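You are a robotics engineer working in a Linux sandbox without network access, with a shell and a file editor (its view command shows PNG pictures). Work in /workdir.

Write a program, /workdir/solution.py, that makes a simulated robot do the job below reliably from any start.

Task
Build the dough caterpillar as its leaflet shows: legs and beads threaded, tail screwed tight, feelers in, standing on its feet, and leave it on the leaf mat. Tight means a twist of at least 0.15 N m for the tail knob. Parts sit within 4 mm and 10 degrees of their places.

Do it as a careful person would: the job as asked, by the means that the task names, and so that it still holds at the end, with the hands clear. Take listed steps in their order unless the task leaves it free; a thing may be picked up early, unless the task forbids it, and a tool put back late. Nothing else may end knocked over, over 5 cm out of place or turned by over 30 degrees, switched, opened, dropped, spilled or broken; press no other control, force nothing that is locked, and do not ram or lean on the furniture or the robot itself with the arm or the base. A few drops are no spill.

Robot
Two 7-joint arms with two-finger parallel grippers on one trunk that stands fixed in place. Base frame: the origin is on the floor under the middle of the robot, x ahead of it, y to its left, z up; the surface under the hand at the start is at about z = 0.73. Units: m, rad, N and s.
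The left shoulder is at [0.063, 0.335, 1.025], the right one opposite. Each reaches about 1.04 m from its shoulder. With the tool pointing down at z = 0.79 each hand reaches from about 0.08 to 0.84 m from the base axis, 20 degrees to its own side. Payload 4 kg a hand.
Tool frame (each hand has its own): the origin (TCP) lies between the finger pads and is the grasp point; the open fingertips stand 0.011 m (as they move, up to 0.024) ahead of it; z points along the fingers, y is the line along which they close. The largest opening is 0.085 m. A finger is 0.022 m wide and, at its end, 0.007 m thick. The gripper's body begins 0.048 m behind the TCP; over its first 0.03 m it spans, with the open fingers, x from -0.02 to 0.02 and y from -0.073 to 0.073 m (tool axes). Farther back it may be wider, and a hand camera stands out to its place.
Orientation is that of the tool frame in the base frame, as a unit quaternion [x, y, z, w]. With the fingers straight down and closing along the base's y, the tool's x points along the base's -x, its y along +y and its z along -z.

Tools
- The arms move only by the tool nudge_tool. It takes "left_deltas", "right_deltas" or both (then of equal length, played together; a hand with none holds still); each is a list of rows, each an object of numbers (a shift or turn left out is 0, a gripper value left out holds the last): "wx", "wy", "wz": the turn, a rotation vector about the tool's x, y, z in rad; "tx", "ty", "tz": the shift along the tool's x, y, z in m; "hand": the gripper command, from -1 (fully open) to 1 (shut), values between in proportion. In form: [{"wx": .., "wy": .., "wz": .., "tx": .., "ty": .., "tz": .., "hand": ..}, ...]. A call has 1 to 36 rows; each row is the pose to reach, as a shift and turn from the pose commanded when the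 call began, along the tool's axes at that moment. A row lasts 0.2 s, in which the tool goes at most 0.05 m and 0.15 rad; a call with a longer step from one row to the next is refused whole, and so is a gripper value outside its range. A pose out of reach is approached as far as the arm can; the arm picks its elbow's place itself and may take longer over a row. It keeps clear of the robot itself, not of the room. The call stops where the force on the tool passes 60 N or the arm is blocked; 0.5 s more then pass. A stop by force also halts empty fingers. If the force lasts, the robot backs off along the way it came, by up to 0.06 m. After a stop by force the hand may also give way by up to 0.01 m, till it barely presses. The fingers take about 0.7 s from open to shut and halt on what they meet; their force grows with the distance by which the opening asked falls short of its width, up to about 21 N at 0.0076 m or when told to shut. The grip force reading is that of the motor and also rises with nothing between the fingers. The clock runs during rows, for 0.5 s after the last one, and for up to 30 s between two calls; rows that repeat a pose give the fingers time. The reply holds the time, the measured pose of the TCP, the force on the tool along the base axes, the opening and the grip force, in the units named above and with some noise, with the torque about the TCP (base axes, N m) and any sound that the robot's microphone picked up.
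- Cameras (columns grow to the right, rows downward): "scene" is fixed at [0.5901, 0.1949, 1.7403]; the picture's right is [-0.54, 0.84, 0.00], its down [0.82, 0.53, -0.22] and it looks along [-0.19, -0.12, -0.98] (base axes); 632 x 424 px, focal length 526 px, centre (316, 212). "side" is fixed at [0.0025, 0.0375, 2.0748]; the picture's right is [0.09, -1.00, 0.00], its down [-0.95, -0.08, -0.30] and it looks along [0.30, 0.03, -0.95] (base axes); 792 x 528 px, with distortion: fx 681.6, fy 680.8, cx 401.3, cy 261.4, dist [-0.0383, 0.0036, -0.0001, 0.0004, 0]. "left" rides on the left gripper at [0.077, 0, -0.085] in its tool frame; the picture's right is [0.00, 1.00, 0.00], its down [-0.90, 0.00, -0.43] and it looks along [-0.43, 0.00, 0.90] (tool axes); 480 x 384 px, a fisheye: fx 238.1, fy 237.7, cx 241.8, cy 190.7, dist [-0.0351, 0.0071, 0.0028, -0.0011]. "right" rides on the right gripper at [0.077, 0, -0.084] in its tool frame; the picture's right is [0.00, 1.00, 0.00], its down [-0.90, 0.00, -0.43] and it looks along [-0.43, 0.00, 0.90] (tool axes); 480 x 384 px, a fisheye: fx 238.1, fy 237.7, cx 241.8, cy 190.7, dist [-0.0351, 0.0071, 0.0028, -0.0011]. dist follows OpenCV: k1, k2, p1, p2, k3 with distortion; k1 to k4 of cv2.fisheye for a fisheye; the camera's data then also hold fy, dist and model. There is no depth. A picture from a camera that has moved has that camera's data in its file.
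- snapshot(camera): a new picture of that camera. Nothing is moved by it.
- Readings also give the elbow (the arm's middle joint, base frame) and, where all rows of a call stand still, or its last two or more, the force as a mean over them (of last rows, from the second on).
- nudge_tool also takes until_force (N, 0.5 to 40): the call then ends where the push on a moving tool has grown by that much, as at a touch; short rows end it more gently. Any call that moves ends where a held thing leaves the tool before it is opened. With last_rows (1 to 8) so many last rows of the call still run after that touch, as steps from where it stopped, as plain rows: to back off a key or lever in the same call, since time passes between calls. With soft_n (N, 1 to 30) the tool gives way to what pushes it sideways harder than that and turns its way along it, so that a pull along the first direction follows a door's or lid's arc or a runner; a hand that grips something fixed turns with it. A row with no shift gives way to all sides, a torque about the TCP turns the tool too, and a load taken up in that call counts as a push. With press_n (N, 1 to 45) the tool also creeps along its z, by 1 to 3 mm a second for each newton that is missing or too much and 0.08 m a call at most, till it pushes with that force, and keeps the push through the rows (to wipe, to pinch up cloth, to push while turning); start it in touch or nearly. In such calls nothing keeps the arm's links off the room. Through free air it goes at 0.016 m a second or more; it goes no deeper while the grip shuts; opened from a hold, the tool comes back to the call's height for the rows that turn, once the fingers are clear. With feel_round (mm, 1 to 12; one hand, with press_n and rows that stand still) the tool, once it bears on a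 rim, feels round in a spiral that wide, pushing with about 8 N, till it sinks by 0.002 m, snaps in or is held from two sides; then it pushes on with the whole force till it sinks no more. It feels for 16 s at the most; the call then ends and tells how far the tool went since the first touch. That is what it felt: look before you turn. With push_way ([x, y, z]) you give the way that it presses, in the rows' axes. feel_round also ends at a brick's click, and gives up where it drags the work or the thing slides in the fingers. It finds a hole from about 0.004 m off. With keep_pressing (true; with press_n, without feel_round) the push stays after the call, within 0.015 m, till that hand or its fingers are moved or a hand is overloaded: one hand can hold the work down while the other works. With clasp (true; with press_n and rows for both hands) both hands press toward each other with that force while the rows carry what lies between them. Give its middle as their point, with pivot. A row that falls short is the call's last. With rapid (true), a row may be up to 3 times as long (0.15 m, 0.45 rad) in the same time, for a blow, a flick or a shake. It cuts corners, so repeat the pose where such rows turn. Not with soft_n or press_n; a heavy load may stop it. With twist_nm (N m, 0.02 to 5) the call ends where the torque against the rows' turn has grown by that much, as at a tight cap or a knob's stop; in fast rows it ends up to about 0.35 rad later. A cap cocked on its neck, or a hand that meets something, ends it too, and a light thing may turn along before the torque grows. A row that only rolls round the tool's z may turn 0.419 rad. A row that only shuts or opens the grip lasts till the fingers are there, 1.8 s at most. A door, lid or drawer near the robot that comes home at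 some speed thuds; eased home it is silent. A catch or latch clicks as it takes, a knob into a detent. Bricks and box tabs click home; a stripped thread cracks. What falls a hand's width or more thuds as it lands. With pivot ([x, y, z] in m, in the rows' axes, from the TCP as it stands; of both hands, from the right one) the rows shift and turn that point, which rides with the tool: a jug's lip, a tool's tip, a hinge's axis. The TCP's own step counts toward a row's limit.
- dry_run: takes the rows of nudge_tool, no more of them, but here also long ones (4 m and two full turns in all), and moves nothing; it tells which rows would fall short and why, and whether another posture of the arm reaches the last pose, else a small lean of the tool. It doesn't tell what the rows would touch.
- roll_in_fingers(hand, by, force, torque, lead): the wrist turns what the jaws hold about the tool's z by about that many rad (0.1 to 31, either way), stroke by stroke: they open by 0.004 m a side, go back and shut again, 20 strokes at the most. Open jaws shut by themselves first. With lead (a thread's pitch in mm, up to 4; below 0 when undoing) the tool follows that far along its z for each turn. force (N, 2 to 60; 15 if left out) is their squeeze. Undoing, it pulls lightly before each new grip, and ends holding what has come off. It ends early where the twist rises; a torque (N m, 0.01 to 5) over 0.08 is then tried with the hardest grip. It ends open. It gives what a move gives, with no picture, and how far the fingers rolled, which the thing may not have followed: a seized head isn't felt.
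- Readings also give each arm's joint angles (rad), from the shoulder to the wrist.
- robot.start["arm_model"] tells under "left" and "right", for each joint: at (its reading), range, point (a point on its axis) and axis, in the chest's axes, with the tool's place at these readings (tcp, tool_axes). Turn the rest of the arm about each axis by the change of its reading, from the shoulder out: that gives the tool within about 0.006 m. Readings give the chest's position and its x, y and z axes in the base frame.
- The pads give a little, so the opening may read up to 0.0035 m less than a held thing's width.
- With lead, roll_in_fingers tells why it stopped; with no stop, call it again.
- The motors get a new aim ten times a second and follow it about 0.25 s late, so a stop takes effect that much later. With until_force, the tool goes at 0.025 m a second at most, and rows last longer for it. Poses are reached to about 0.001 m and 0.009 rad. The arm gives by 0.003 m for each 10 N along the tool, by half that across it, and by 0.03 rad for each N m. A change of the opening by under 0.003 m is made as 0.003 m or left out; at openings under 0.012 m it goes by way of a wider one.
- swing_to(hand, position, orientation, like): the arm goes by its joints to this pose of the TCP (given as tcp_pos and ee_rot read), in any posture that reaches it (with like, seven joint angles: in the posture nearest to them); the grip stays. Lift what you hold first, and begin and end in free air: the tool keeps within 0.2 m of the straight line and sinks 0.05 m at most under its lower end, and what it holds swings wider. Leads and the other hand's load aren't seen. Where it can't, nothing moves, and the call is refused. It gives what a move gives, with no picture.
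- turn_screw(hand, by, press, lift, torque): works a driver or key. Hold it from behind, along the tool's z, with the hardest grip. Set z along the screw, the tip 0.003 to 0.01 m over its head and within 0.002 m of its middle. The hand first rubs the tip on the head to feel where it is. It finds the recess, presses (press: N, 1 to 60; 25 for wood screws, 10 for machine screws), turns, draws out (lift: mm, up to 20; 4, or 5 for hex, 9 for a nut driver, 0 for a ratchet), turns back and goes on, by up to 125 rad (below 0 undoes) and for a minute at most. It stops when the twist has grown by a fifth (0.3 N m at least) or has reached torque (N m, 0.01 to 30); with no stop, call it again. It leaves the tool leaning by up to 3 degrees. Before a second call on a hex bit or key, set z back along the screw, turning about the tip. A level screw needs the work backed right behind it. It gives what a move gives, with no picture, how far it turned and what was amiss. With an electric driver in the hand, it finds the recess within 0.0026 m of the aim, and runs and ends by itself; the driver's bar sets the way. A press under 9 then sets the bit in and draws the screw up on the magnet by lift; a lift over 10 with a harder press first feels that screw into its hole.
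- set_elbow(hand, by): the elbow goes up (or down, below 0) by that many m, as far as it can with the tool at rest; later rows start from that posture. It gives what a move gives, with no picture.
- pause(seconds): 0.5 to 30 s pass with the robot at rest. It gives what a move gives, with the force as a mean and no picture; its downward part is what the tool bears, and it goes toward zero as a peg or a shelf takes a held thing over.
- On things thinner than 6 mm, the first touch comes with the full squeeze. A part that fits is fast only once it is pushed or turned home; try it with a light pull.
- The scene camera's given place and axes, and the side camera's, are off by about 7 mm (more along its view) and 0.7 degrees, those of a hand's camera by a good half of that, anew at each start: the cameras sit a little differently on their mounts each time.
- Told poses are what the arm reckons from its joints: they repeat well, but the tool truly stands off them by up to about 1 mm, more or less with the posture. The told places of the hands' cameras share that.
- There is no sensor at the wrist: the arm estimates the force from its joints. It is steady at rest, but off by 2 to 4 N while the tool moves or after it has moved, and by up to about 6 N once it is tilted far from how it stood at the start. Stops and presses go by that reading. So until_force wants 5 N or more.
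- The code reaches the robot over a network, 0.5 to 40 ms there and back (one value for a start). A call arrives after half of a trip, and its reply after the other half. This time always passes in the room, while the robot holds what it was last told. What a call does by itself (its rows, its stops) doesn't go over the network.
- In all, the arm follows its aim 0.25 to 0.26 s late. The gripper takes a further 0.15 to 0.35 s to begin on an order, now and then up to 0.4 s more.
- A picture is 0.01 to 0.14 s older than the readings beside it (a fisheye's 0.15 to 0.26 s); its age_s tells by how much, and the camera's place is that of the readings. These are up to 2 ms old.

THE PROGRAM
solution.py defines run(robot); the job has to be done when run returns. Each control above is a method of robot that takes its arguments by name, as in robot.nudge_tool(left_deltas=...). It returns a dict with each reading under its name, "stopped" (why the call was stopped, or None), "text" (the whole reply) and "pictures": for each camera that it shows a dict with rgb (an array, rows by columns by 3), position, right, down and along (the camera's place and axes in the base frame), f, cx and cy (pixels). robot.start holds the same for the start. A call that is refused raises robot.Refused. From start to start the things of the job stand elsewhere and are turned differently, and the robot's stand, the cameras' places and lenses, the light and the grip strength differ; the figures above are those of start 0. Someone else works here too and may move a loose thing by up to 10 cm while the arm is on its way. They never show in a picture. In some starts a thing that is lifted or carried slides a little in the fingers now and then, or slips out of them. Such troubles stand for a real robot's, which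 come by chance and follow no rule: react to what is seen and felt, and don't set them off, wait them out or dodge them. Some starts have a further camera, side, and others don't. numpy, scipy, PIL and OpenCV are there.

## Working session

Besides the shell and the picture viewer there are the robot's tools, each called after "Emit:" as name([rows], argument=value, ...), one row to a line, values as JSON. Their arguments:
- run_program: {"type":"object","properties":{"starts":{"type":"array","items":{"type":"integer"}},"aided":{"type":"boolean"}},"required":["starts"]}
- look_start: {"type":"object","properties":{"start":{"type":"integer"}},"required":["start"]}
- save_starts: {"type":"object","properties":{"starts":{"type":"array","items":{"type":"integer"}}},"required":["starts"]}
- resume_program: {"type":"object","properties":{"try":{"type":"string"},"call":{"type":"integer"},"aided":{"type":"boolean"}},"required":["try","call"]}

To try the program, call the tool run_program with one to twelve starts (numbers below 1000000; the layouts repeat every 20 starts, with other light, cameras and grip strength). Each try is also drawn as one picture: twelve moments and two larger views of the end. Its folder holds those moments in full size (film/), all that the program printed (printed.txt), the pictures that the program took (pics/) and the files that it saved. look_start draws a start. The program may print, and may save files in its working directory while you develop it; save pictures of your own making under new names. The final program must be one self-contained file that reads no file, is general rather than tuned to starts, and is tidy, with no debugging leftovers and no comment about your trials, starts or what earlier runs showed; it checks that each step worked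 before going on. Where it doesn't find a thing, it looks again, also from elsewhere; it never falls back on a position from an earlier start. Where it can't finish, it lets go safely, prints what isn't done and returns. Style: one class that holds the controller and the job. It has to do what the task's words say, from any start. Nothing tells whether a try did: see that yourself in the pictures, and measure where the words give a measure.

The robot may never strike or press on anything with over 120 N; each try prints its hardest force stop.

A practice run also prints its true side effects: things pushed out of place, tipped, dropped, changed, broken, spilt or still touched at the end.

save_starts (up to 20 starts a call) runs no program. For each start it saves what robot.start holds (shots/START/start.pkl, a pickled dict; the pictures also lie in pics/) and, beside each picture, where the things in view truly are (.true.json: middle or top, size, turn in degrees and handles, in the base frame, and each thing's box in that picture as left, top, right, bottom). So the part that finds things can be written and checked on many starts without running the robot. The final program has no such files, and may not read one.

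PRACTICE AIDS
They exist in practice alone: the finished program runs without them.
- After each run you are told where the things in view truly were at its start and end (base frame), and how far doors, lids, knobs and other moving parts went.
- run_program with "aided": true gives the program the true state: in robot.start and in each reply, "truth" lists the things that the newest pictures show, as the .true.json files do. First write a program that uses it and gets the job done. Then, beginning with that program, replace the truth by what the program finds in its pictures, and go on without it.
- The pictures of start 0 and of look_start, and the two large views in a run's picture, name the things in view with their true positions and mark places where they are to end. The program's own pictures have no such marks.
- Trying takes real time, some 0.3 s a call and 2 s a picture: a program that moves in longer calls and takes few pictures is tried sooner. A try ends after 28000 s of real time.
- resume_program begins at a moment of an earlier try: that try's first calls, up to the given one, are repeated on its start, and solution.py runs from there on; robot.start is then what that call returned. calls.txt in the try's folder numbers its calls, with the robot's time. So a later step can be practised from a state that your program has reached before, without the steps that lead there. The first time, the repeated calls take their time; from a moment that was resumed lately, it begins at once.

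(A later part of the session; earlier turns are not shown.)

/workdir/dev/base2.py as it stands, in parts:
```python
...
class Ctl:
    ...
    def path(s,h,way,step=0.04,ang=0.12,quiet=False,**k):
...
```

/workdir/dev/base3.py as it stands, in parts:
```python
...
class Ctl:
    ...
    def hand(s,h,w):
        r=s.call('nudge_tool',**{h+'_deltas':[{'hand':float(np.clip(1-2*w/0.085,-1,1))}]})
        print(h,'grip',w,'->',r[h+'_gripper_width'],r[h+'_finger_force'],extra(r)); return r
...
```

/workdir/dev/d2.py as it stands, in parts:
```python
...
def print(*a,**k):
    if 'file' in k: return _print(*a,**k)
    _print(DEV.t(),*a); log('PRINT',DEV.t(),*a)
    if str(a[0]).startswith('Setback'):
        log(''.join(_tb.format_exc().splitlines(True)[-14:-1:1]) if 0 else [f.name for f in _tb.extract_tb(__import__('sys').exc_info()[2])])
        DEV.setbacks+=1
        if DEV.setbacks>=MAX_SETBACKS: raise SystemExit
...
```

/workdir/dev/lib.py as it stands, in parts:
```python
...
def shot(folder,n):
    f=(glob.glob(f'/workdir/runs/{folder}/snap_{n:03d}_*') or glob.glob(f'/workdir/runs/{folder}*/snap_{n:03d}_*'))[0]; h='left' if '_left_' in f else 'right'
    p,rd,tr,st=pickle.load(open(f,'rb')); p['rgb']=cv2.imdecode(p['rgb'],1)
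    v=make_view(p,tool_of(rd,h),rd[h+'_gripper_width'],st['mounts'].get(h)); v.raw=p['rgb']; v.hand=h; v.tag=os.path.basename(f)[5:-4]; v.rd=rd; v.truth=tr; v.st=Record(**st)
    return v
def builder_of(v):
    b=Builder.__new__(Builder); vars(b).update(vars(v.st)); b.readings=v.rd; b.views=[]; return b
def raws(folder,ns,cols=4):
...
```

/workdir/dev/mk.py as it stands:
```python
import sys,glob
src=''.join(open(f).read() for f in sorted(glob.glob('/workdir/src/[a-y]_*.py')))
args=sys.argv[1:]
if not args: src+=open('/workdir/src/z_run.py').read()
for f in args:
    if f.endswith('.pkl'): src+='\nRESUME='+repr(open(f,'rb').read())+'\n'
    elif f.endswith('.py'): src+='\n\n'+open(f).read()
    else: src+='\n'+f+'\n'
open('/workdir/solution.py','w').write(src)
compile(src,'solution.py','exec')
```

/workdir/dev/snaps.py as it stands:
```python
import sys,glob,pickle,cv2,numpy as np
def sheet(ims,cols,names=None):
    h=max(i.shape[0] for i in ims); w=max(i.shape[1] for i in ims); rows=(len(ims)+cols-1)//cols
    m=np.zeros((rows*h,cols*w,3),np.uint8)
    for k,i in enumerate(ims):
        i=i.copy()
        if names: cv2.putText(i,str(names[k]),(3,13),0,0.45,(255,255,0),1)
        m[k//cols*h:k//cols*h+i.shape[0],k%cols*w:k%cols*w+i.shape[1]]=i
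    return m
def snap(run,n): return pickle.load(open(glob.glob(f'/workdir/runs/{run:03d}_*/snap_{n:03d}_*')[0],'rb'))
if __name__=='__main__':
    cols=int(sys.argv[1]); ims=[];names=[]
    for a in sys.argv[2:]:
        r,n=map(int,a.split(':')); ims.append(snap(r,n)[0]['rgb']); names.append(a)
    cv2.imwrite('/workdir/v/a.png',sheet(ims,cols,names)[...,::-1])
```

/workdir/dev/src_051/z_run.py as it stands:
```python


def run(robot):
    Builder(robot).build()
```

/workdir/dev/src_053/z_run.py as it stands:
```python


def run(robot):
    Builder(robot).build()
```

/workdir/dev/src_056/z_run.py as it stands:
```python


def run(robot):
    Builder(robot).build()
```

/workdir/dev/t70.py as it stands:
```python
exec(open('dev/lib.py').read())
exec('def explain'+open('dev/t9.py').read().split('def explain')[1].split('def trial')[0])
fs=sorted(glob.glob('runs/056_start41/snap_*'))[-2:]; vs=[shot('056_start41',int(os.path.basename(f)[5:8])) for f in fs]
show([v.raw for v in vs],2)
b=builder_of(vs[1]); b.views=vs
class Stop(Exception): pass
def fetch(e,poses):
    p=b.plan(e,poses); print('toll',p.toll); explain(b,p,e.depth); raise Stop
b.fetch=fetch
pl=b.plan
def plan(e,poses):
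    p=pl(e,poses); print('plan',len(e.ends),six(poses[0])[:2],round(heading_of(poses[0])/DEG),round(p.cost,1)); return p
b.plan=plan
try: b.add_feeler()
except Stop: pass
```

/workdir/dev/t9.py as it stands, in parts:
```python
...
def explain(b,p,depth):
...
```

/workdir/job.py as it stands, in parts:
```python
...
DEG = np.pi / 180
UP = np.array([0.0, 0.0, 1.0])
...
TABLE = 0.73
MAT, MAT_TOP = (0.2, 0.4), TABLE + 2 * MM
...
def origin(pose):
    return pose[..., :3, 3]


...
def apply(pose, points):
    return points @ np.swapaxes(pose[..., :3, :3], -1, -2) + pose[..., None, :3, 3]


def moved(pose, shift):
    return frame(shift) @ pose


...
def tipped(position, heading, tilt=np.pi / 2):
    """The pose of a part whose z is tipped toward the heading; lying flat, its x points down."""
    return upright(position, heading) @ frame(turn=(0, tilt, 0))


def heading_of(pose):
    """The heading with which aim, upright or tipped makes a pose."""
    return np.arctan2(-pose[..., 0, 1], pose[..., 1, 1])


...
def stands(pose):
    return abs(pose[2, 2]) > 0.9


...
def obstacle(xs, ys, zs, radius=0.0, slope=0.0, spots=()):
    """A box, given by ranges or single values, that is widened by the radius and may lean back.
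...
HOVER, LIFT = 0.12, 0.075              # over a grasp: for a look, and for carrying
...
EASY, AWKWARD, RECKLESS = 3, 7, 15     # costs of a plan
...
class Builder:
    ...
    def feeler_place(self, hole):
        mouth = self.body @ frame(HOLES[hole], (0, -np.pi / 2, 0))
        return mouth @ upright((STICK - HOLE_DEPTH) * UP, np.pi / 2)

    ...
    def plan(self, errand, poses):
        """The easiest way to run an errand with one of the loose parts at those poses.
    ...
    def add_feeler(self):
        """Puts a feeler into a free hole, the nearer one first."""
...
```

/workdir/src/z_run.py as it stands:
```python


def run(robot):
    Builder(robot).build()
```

```bash
cd /workdir; sed -i 's/b.readings=v.rd; b.views=\[\]; return b/b.readings=v.rd; b.views=[]; b.leaflet.spots=(); return b/' dev/lib.py; python3 dev/t70.py; cat dev/t9.py
```

```text
plan 12 [437.15 167.53] -1 69.8
plan 12 [355.33  79.32] -90 56.2
plan 12 [355.33  79.32] -135 4.7
plan 12 [355.33  79.32] 180 49.1
plan 12 [ 375.09 -120.71] -90 213.2
plan 12 [ 375.09 -120.71] -135 178.9
plan 12 [ 375.09 -120.71] 180 223.5
plan 72 [437.15 167.53] -1 7.7
plan 72 [437.15 167.53] -1 7.7
plan 72 [437.15 167.53] -1 7.7
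toll 4.652596877882788
    left part [0.437 0.168] grasp heading 179 end heading 45 cost 7.7:
       reach base 0.5 strain 0.00 q [ 0.7  0.7  0.3  2.1 -0.5  0.4  0.1]
       carry base 0.2 strain 0.00 q [ 0.3  0.6 -0.2  1.9  0.2  0.7  1.8]
       lower base 0.2 strain 0.00 q [ 0.6  0.7 -0.1  2.1  0.2  0.4  1.5]
exec(open('dev/t7.py').read().split("if __name__=='__main__':\n  for s in range(20):\n    b,tr=fake(s); b.body=b.work_spot(); items")[0])
class Stop(Exception): pass
def explain(b,p,depth):
    arm=b.arms[p.hand]; G=p.pose@p.grip; around=b.surroundings(p.hand); ev=around+b.work_obstacles(); over=p.end@p.grip
    q=b.joints(p.hand); out=f'    {p.hand} part {origin(p.pose)[:2].round(3)} grasp heading {heading_of(G)/DEG:.0f} end heading {heading_of(over)/DEG:.0f} cost {p.cost:.1f}:'
    for name,route,op,obs in (('reach',[overhead(G),moved(G,HOVER*UP),G],p.part.opening,ev),('carry',p.route,p.part.gripped,ev),('lower',[over,moved(over,-depth*UP)],p.part.gripped,around)):
        route=[r[None] for r in route]; q2,base=foresee(arm,q,route,op,[],p.pose[None]); qq=q; st=0
        for r in route: m=follow(arm,qq,r); qq=m.joints; st=max(st,m.strain[0])
        out+=f'\n       {name} base {base[0]:.1f} strain {st:.2f} q {qq[0].round(1)}'
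        for o in obs:
            c=foresee(arm,q,route,op,[o],p.pose[None])[1][0]-base[0]
            if c>0.15: out+=f' [{o.low[:2].round(2)} z{o.high[2]:.2f} r{o.radius:.3f}: {c:.1f} gap {15*(1-np.sqrt(c/3)):.0f}]'
        q=q2
    print(out)

def trial(s,drop=None,verbose=True):
    b,tr=fake(s); b.body=b.work_spot(); items=items_of(s,tr)
    ly=([t['centre'][1] for t in tr if 'leaflet' in t['name']]+[0.06])[0]
    b.leaflet=obstacle((0.645,2),(ly-0.22,ly+0.22),(0,0.995),slope=0.72)
    job.find_obstacles=lambda v:[obstacle(*c[:2],(0,TABLE+PARTS[k].standing+PARTS[k].lying),PARTS[k].radius) for k,p,c in items]
    out=[]; t0=time.time()
    def fetch(e,poses):
        b.p=b.plan(e,poses); b.kind=e.kind
        if b.p.cost-b.p.toll>verbose: print(s,'count',b.count); explain(b,b.p,e.depth)
        raise Stop
    def shift(h,g,goal): b.body=goal; out.append(f'SHIFT{h[0]}{heading_of(g)/DEG:.0f}')
    b.take_from_side=lambda *a:None; b.shift_work=shift; b.survey=b.rest=lambda:None; b.tried=[]
    t=[t for t in tr if 'head' in t['name']][0]; b.body=upright([*t['centre'][:2],STANDING],t['yaw']*DEG); out.append(str(b.move_work(b.work_spot()))[0]); b.body=b.work_spot()
    b.fetch=fetch; b.find_loose=lambda kind:[p for k,p,c in items if k==kind]
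    while len(b.feelers)<2 and len(out)<22:
        try: (b.thread if b.count<8 else b.put_on_knob if b.count<9 else b.add_feeler)()
        except Stop: pass
        b.holder=None
        if b.count<9: b.body=b.work_spot()
        p=b.p; items[:]=[it for it in items if apart(it[1],p.pose)>1e-4]
        staged=p.end[2,3]<0.85 if b.count<9 else not stands(p.end)
        tag=''
        if drop and drop[0]==b.count:
            P=drop[1](b.kind); drop=None; tag=f'DROP({P[0,3]:.2f},{P[1,3]:.2f},{heading_of(P)/DEG:.0f}{"" if stands(P) else "L"})'
            items.append([b.kind,P,origin(P)+0.01*(b.kind=='leg')*P[:3,0]])
        elif staged: P=moved(p.end,-LIFT*UP); items.append([b.kind,P,origin(P)+(0.01*(b.kind=='leg'),0,0)]); tag='>'+'ACBD'[np.argmin([norm(origin(P)[:2]-origin(b.mat)[:2]-q) for q in SPARE_SPOTS])]+'L'*(not stands(P))
        elif b.count<9:
            b.count+=1
            if b.count==9: b.body=b.mat@tipped((0,0.122,0.034),-np.pi/2)
        else: b.feelers.append(min({0,1}-set(b.feelers),key=lambda h:b.feeler_place(h)[0,3]))
        out.append(f"{b.kind[0].upper()}{p.hand[0]}{'/' if p.grip[2,2]>-.95 else '|'}{'H' if p.route[0][2,3]>1 else ''}{p.cost-p.toll:.1f}{tag}")
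    print(s,' '.join(out),round(time.time()-t0),flush=True)
if __name__=='__main__':
    for s in map(int,sys.argv[1:]): trial(s,None,4.5)
```

```bash
cd /workdir; cat dev/t22.py; sed -n 1,40p dev/t7.py
```

```text
exec(open('dev/t9.py').read().split("if __name__=='__main__':\n    for s in map")[0])
for seed in map(int,sys.argv[1:]):
    r=np.random.default_rng(seed); count=r.choice([0,3,6,2,1,4,7,8,9,9,5])
    def where(kind):
        while True:
            d=r.uniform(0.055,0.16); a=r.uniform(0,6.28); p=np.array([0.49,0.1,0])+d*toward(a)
            if seed%2 or count==9: p=np.array([r.uniform(0.35,0.63),r.uniform(0.22 if count==9 else -0.3,0.4),0])
            if p[0]<0.63: break
        part=PARTS[kind]; yaw=r.uniform(-3.14,3.14)
        if kind!='leg' and (r.random()<0.7 or count==9): return tipped(p+(MAT_TOP+part.lying)*UP,yaw)
        return upright(p+(MAT_TOP+part.standing)*UP,yaw)
    trial(seed%20,(count,where),7)
exec(open('dev/t6.py').read().split("if __name__")[0])
def items_of(s,tr):
    items=[]
    for t in tr:
        k={'leg piece':'leg','tail knob':'knob','feeler':'feeler'}.get(t['name']) or (colour(s,t) or '?' if t['name']=='dough bead' else None)
        if k: items.append([k,true_pose(t),np.array(t['centre'])])
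    for it in items:
        if it[0]=='?':
            n={k:sum(i[0]==k for i in items) for k in('blue','orange','red')}
            it[0]=[k for k,m in(('orange',2),('blue',2),('red',1)) if n[k]<m][0]
    return items
if __name__=='__main__':
  for s in range(20):
    b,tr=fake(s); b.body=b.work_spot(); items=items_of(s,tr)
    obs=[obstacle(*c[:2],(0,TABLE+PARTS[k].standing+PARTS[k].lying),PARTS[k].radius) for k,p,c in items]
    legs=sorted([it for it in items if it[0]=='leg'],key=lambda it:it[2][1])
    line=[]
    for k,p,c in legs:
        res=[]
        for name,g in (('lean',aim(np.array([-12,0,20.3])*MM,0,LEAN)),('feet',aim(np.array([3,0,20.3])*MM,np.pi,LEAN))):
            best=None
            for h in HANDS:
                G=(p@g)[None]; route=[overhead(G),moved(G,HOVER*UP),G]
                base=foresee(b.arms[h],b.joints(h),route,0.048,[],p[None])[1][0]
                q=b.joints(h); st=0
                for r in route: m=follow(b.arms[h],q,r); q=m.joints; st=max(st,m.strain[0])
                o=foresee(b.arms[h],b.joints(h),route,0.048,obs,p[None])[1][0]-base
                w=foresee(b.arms[h],b.joints(h),route,0.048,b.work_obstacles(),p[None])[1][0]-base
                if best is None or base+o+w<best[0]: best=(base+o+w,f"{h[0]} s{st:.1f} o{o:.1f} w{w:.1f}")
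            res.append(name[0]+':'+best[1])
        line.append(f"({c[0]:.2f},{c[1]:5.2f},{yaw_of(p)/DEG:4.0f}) "+' '.join(res))
    print(f'{s:2d}',' | '.join(line))
```

```bash
cd /workdir; cat > dev/t71.py <<'EOF'
exec(open('dev/lib.py').read())
exec('def explain'+open('dev/t9.py').read().split('def explain')[1].split('def trial')[0])
fs=sorted(glob.glob('runs/056_start41/snap_*'))[-2:]; vs=[shot('056_start41',int(os.path.basename(f)[5:8])) for f in fs]
class Stop(Exception): pass
for seed in range(int(sys.argv[1]),int(sys.argv[2])):
    r=np.random.default_rng(seed)
    b=builder_of(vs[1]); b.views=vs; b.tried=[]; b.feelers=[[],[0],[1]][seed%3] 
    if b.feelers: b.feelers=[min({0,1},key=lambda h:b.feeler_place(h)[0,3])]
    while True:
        p=np.array([r.uniform(0.36,0.62),r.uniform(0.08,0.40),0]); yaw=r.uniform(-3.14,3.14)
        P=tipped(p+(MAT_TOP+0.0075)*UP,yaw,85*DEG); pts=apply(P,np.outer(np.linspace(0,-0.05,5),UP))
        if all((abs(q[0]-b.body[0,3])>0.037 or q[1]>b.body[1,3]+0.03) and q[0]<0.65 for q in pts): break
    out=[f'{seed} ({p[0]:.2f},{p[1]:.2f},{yaw/DEG:.0f})']; t0=time.time()
    for k in range(3):
        job.find_obstacles=lambda v:[obstacle(*origin(P)[:2],(0,TABLE+0.064),0.009,spots=(origin(P),))]
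        def fetch(e,poses):
            b.p=b.plan(e,poses); b.e=e; raise Stop
        b.fetch=fetch; b.find_loose=lambda kind:[P]
        try: b.add_feeler()
        except Stop: pass
        q=b.p
        if not np.isfinite(q.cost): out.append('INF'); break
        staged=not stands(q.end)
        out.append(f'{q.hand[0]} {q.cost-q.toll:.1f}'+(f' >({q.end[0,3]:.2f},{q.end[1,3]:.2f},{heading_of(q.end)/DEG:.0f})' if staged else ''))
        if q.cost-q.toll>AWKWARD and len(sys.argv)>3: explain(b,q,b.e.depth)
        if not staged or q.cost>=q.toll+RECKLESS: break
        P=moved(q.end,-LIFT*UP)
    print(' | '.join(out),round(time.time()-t0),flush=True)
EOF
(python3 dev/t71.py 0 15 > /tmp/a.txt &  python3 dev/t71.py 15 30 > /tmp/b.txt; wait); cat /tmp/a.txt /tmp/b.txt
```

```text
0 (0.36,0.34,149) | l 3.0 >(0.36,0.08,-135) | l 2.4 4
1 (0.49,0.38,-128) | l 3.2 >(0.36,0.08,45) | l 4.7 5
2 (0.43,0.18,113) | l 3.0 >(0.36,0.08,-135) | l 4.7 6
3 (0.38,0.16,108) | l 3.0 >(0.36,0.08,45) | l 2.4 4
4 (0.38,0.27,-44) | l 3.4 >(0.36,0.08,-135) | l 4.7 5
5 (0.57,0.34,6) | l 3.1 >(0.36,0.08,45) | l 4.7 5
6 (0.50,0.19,-47) | l 5.9 >(0.36,0.08,-135) | l 2.4 4
7 (0.52,0.37,99) | l 3.1 >(0.36,0.08,45) | l 4.7 5
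8 (0.45,0.40,-65) | l 3.2 >(0.36,0.08,45) | l 4.7 5
9 (0.56,0.31,149) | l 3.0 >(0.36,0.08,-135) | l 2.4 4
10 (0.61,0.15,118) | l 9.5 >(0.36,0.08,-135) | l 4.7 5
11 (0.39,0.24,37) | l 3.1 >(0.36,0.08,45) | l 4.7 5
12 (0.43,0.38,-112) | l 3.1 >(0.36,0.08,45) | l 2.4 4
13 (0.58,0.35,112) | l 3.2 >(0.36,0.08,45) | l 4.7 5
14 (0.58,0.29,17) | l 3.1 >(0.36,0.08,45) | l 4.7 5
15 (0.54,0.34,-56) | l 3.2 3
16 (0.51,0.22,-146) | l 22.6 3
17 (0.46,0.15,-41) | l 2.9 >(0.36,0.08,-135) | l 4.7 6
18 (0.46,0.31,-79) | l 3.3 3
19 (0.47,0.38,-81) | l 2.4 >(0.36,0.08,-135) | l 4.7 6
20 (0.43,0.23,-136) | l 2.7 >(0.36,0.08,-135) | l 4.7 5
21 (0.56,0.27,75) | l 3.0 >(0.36,0.08,45) | l 2.4 4
22 (0.46,0.14,-148) | l 5.4 3
23 (0.54,0.29,-134) | l 2.8 >(0.36,0.08,-135) | l 4.7 5
24 (0.45,0.21,27) | l 2.9 >(0.36,0.08,45) | l 2.4 4
25 (0.40,0.08,-102) | l 60.3 2
26 (0.55,0.34,17) | l 3.1 >(0.36,0.08,45) | l 4.7 6
27 (0.44,0.38,104) | l 3.1 >(0.36,0.08,-135) | l 2.4 4
28 (0.58,0.36,96) | l 3.1 >(0.36,0.08,45) | l 4.7 5
29 (0.37,0.24,7) | l 3.9 >(0.36,0.08,45) | l 4.7 6
```

```bash
cd /workdir; sed -i 's/        q=b.p$/        q=b.p/' dev/t71.py; python3 dev/t71.py 16 17 v; python3 dev/t71.py 10 11 v
```

```text
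    left part [0.507 0.218] grasp heading -146 end heading -61 cost 22.6:
       reach base 1.9 strain 0.60 q [ 1.3  1.   0.8  2.2  0.  -0.  -1.4] [[0.53 0.16] z0.83 r0.007: 1.2 gap 5] [[ 0.53 -0.1 ] z0.79 r0.030: 9.0 gap -11]
       carry base 1.9 strain 0.59 q [ 0.4  0.7  0.9  2.2 -1.5  1.3 -0.6] [[0.53 0.16] z0.83 r0.007: 1.2 gap 5] [[ 0.53 -0.1 ] z0.79 r0.030: 2.5 gap 1]
       lower base 0.1 strain 0.00 q [ 0.4  0.8  0.8  2.  -1.6  1.3 -0.7] [[0.53 0.16] z0.83 r0.007: 3.7 gap -2]
16 (0.51,0.22,-146) | l 22.6 3
    left part [0.609 0.146] grasp heading 118 end heading -135 cost 14.2:
       reach base 0.7 strain 0.00 q [ 0.5  1.   0.3  1.3 -0.2  1.   0.9] [[ 0.53 -0.1 ] z0.79 r0.030: 5.1 gap -5]
       carry base 0.7 strain 0.00 q [ 0.9  0.7  0.6  1.7 -0.5  0.9 -0.8] [[ 0.53 -0.1 ] z0.79 r0.030: 0.3 gap 10]
       lower base 0.2 strain 0.00 q [ 1.   0.7  0.5  2.1 -0.7  0.5 -0.8]
10 (0.61,0.15,118) | l 9.5 >(0.36,0.08,-135) | l 4.7 5
```

```bash
cd /workdir; cp -r src dev/src_058; python3 dev/mk.py dev/d2.py "MAX_SETBACKS=16" "MAX_SAME=8"
```

```text
(no output)
```

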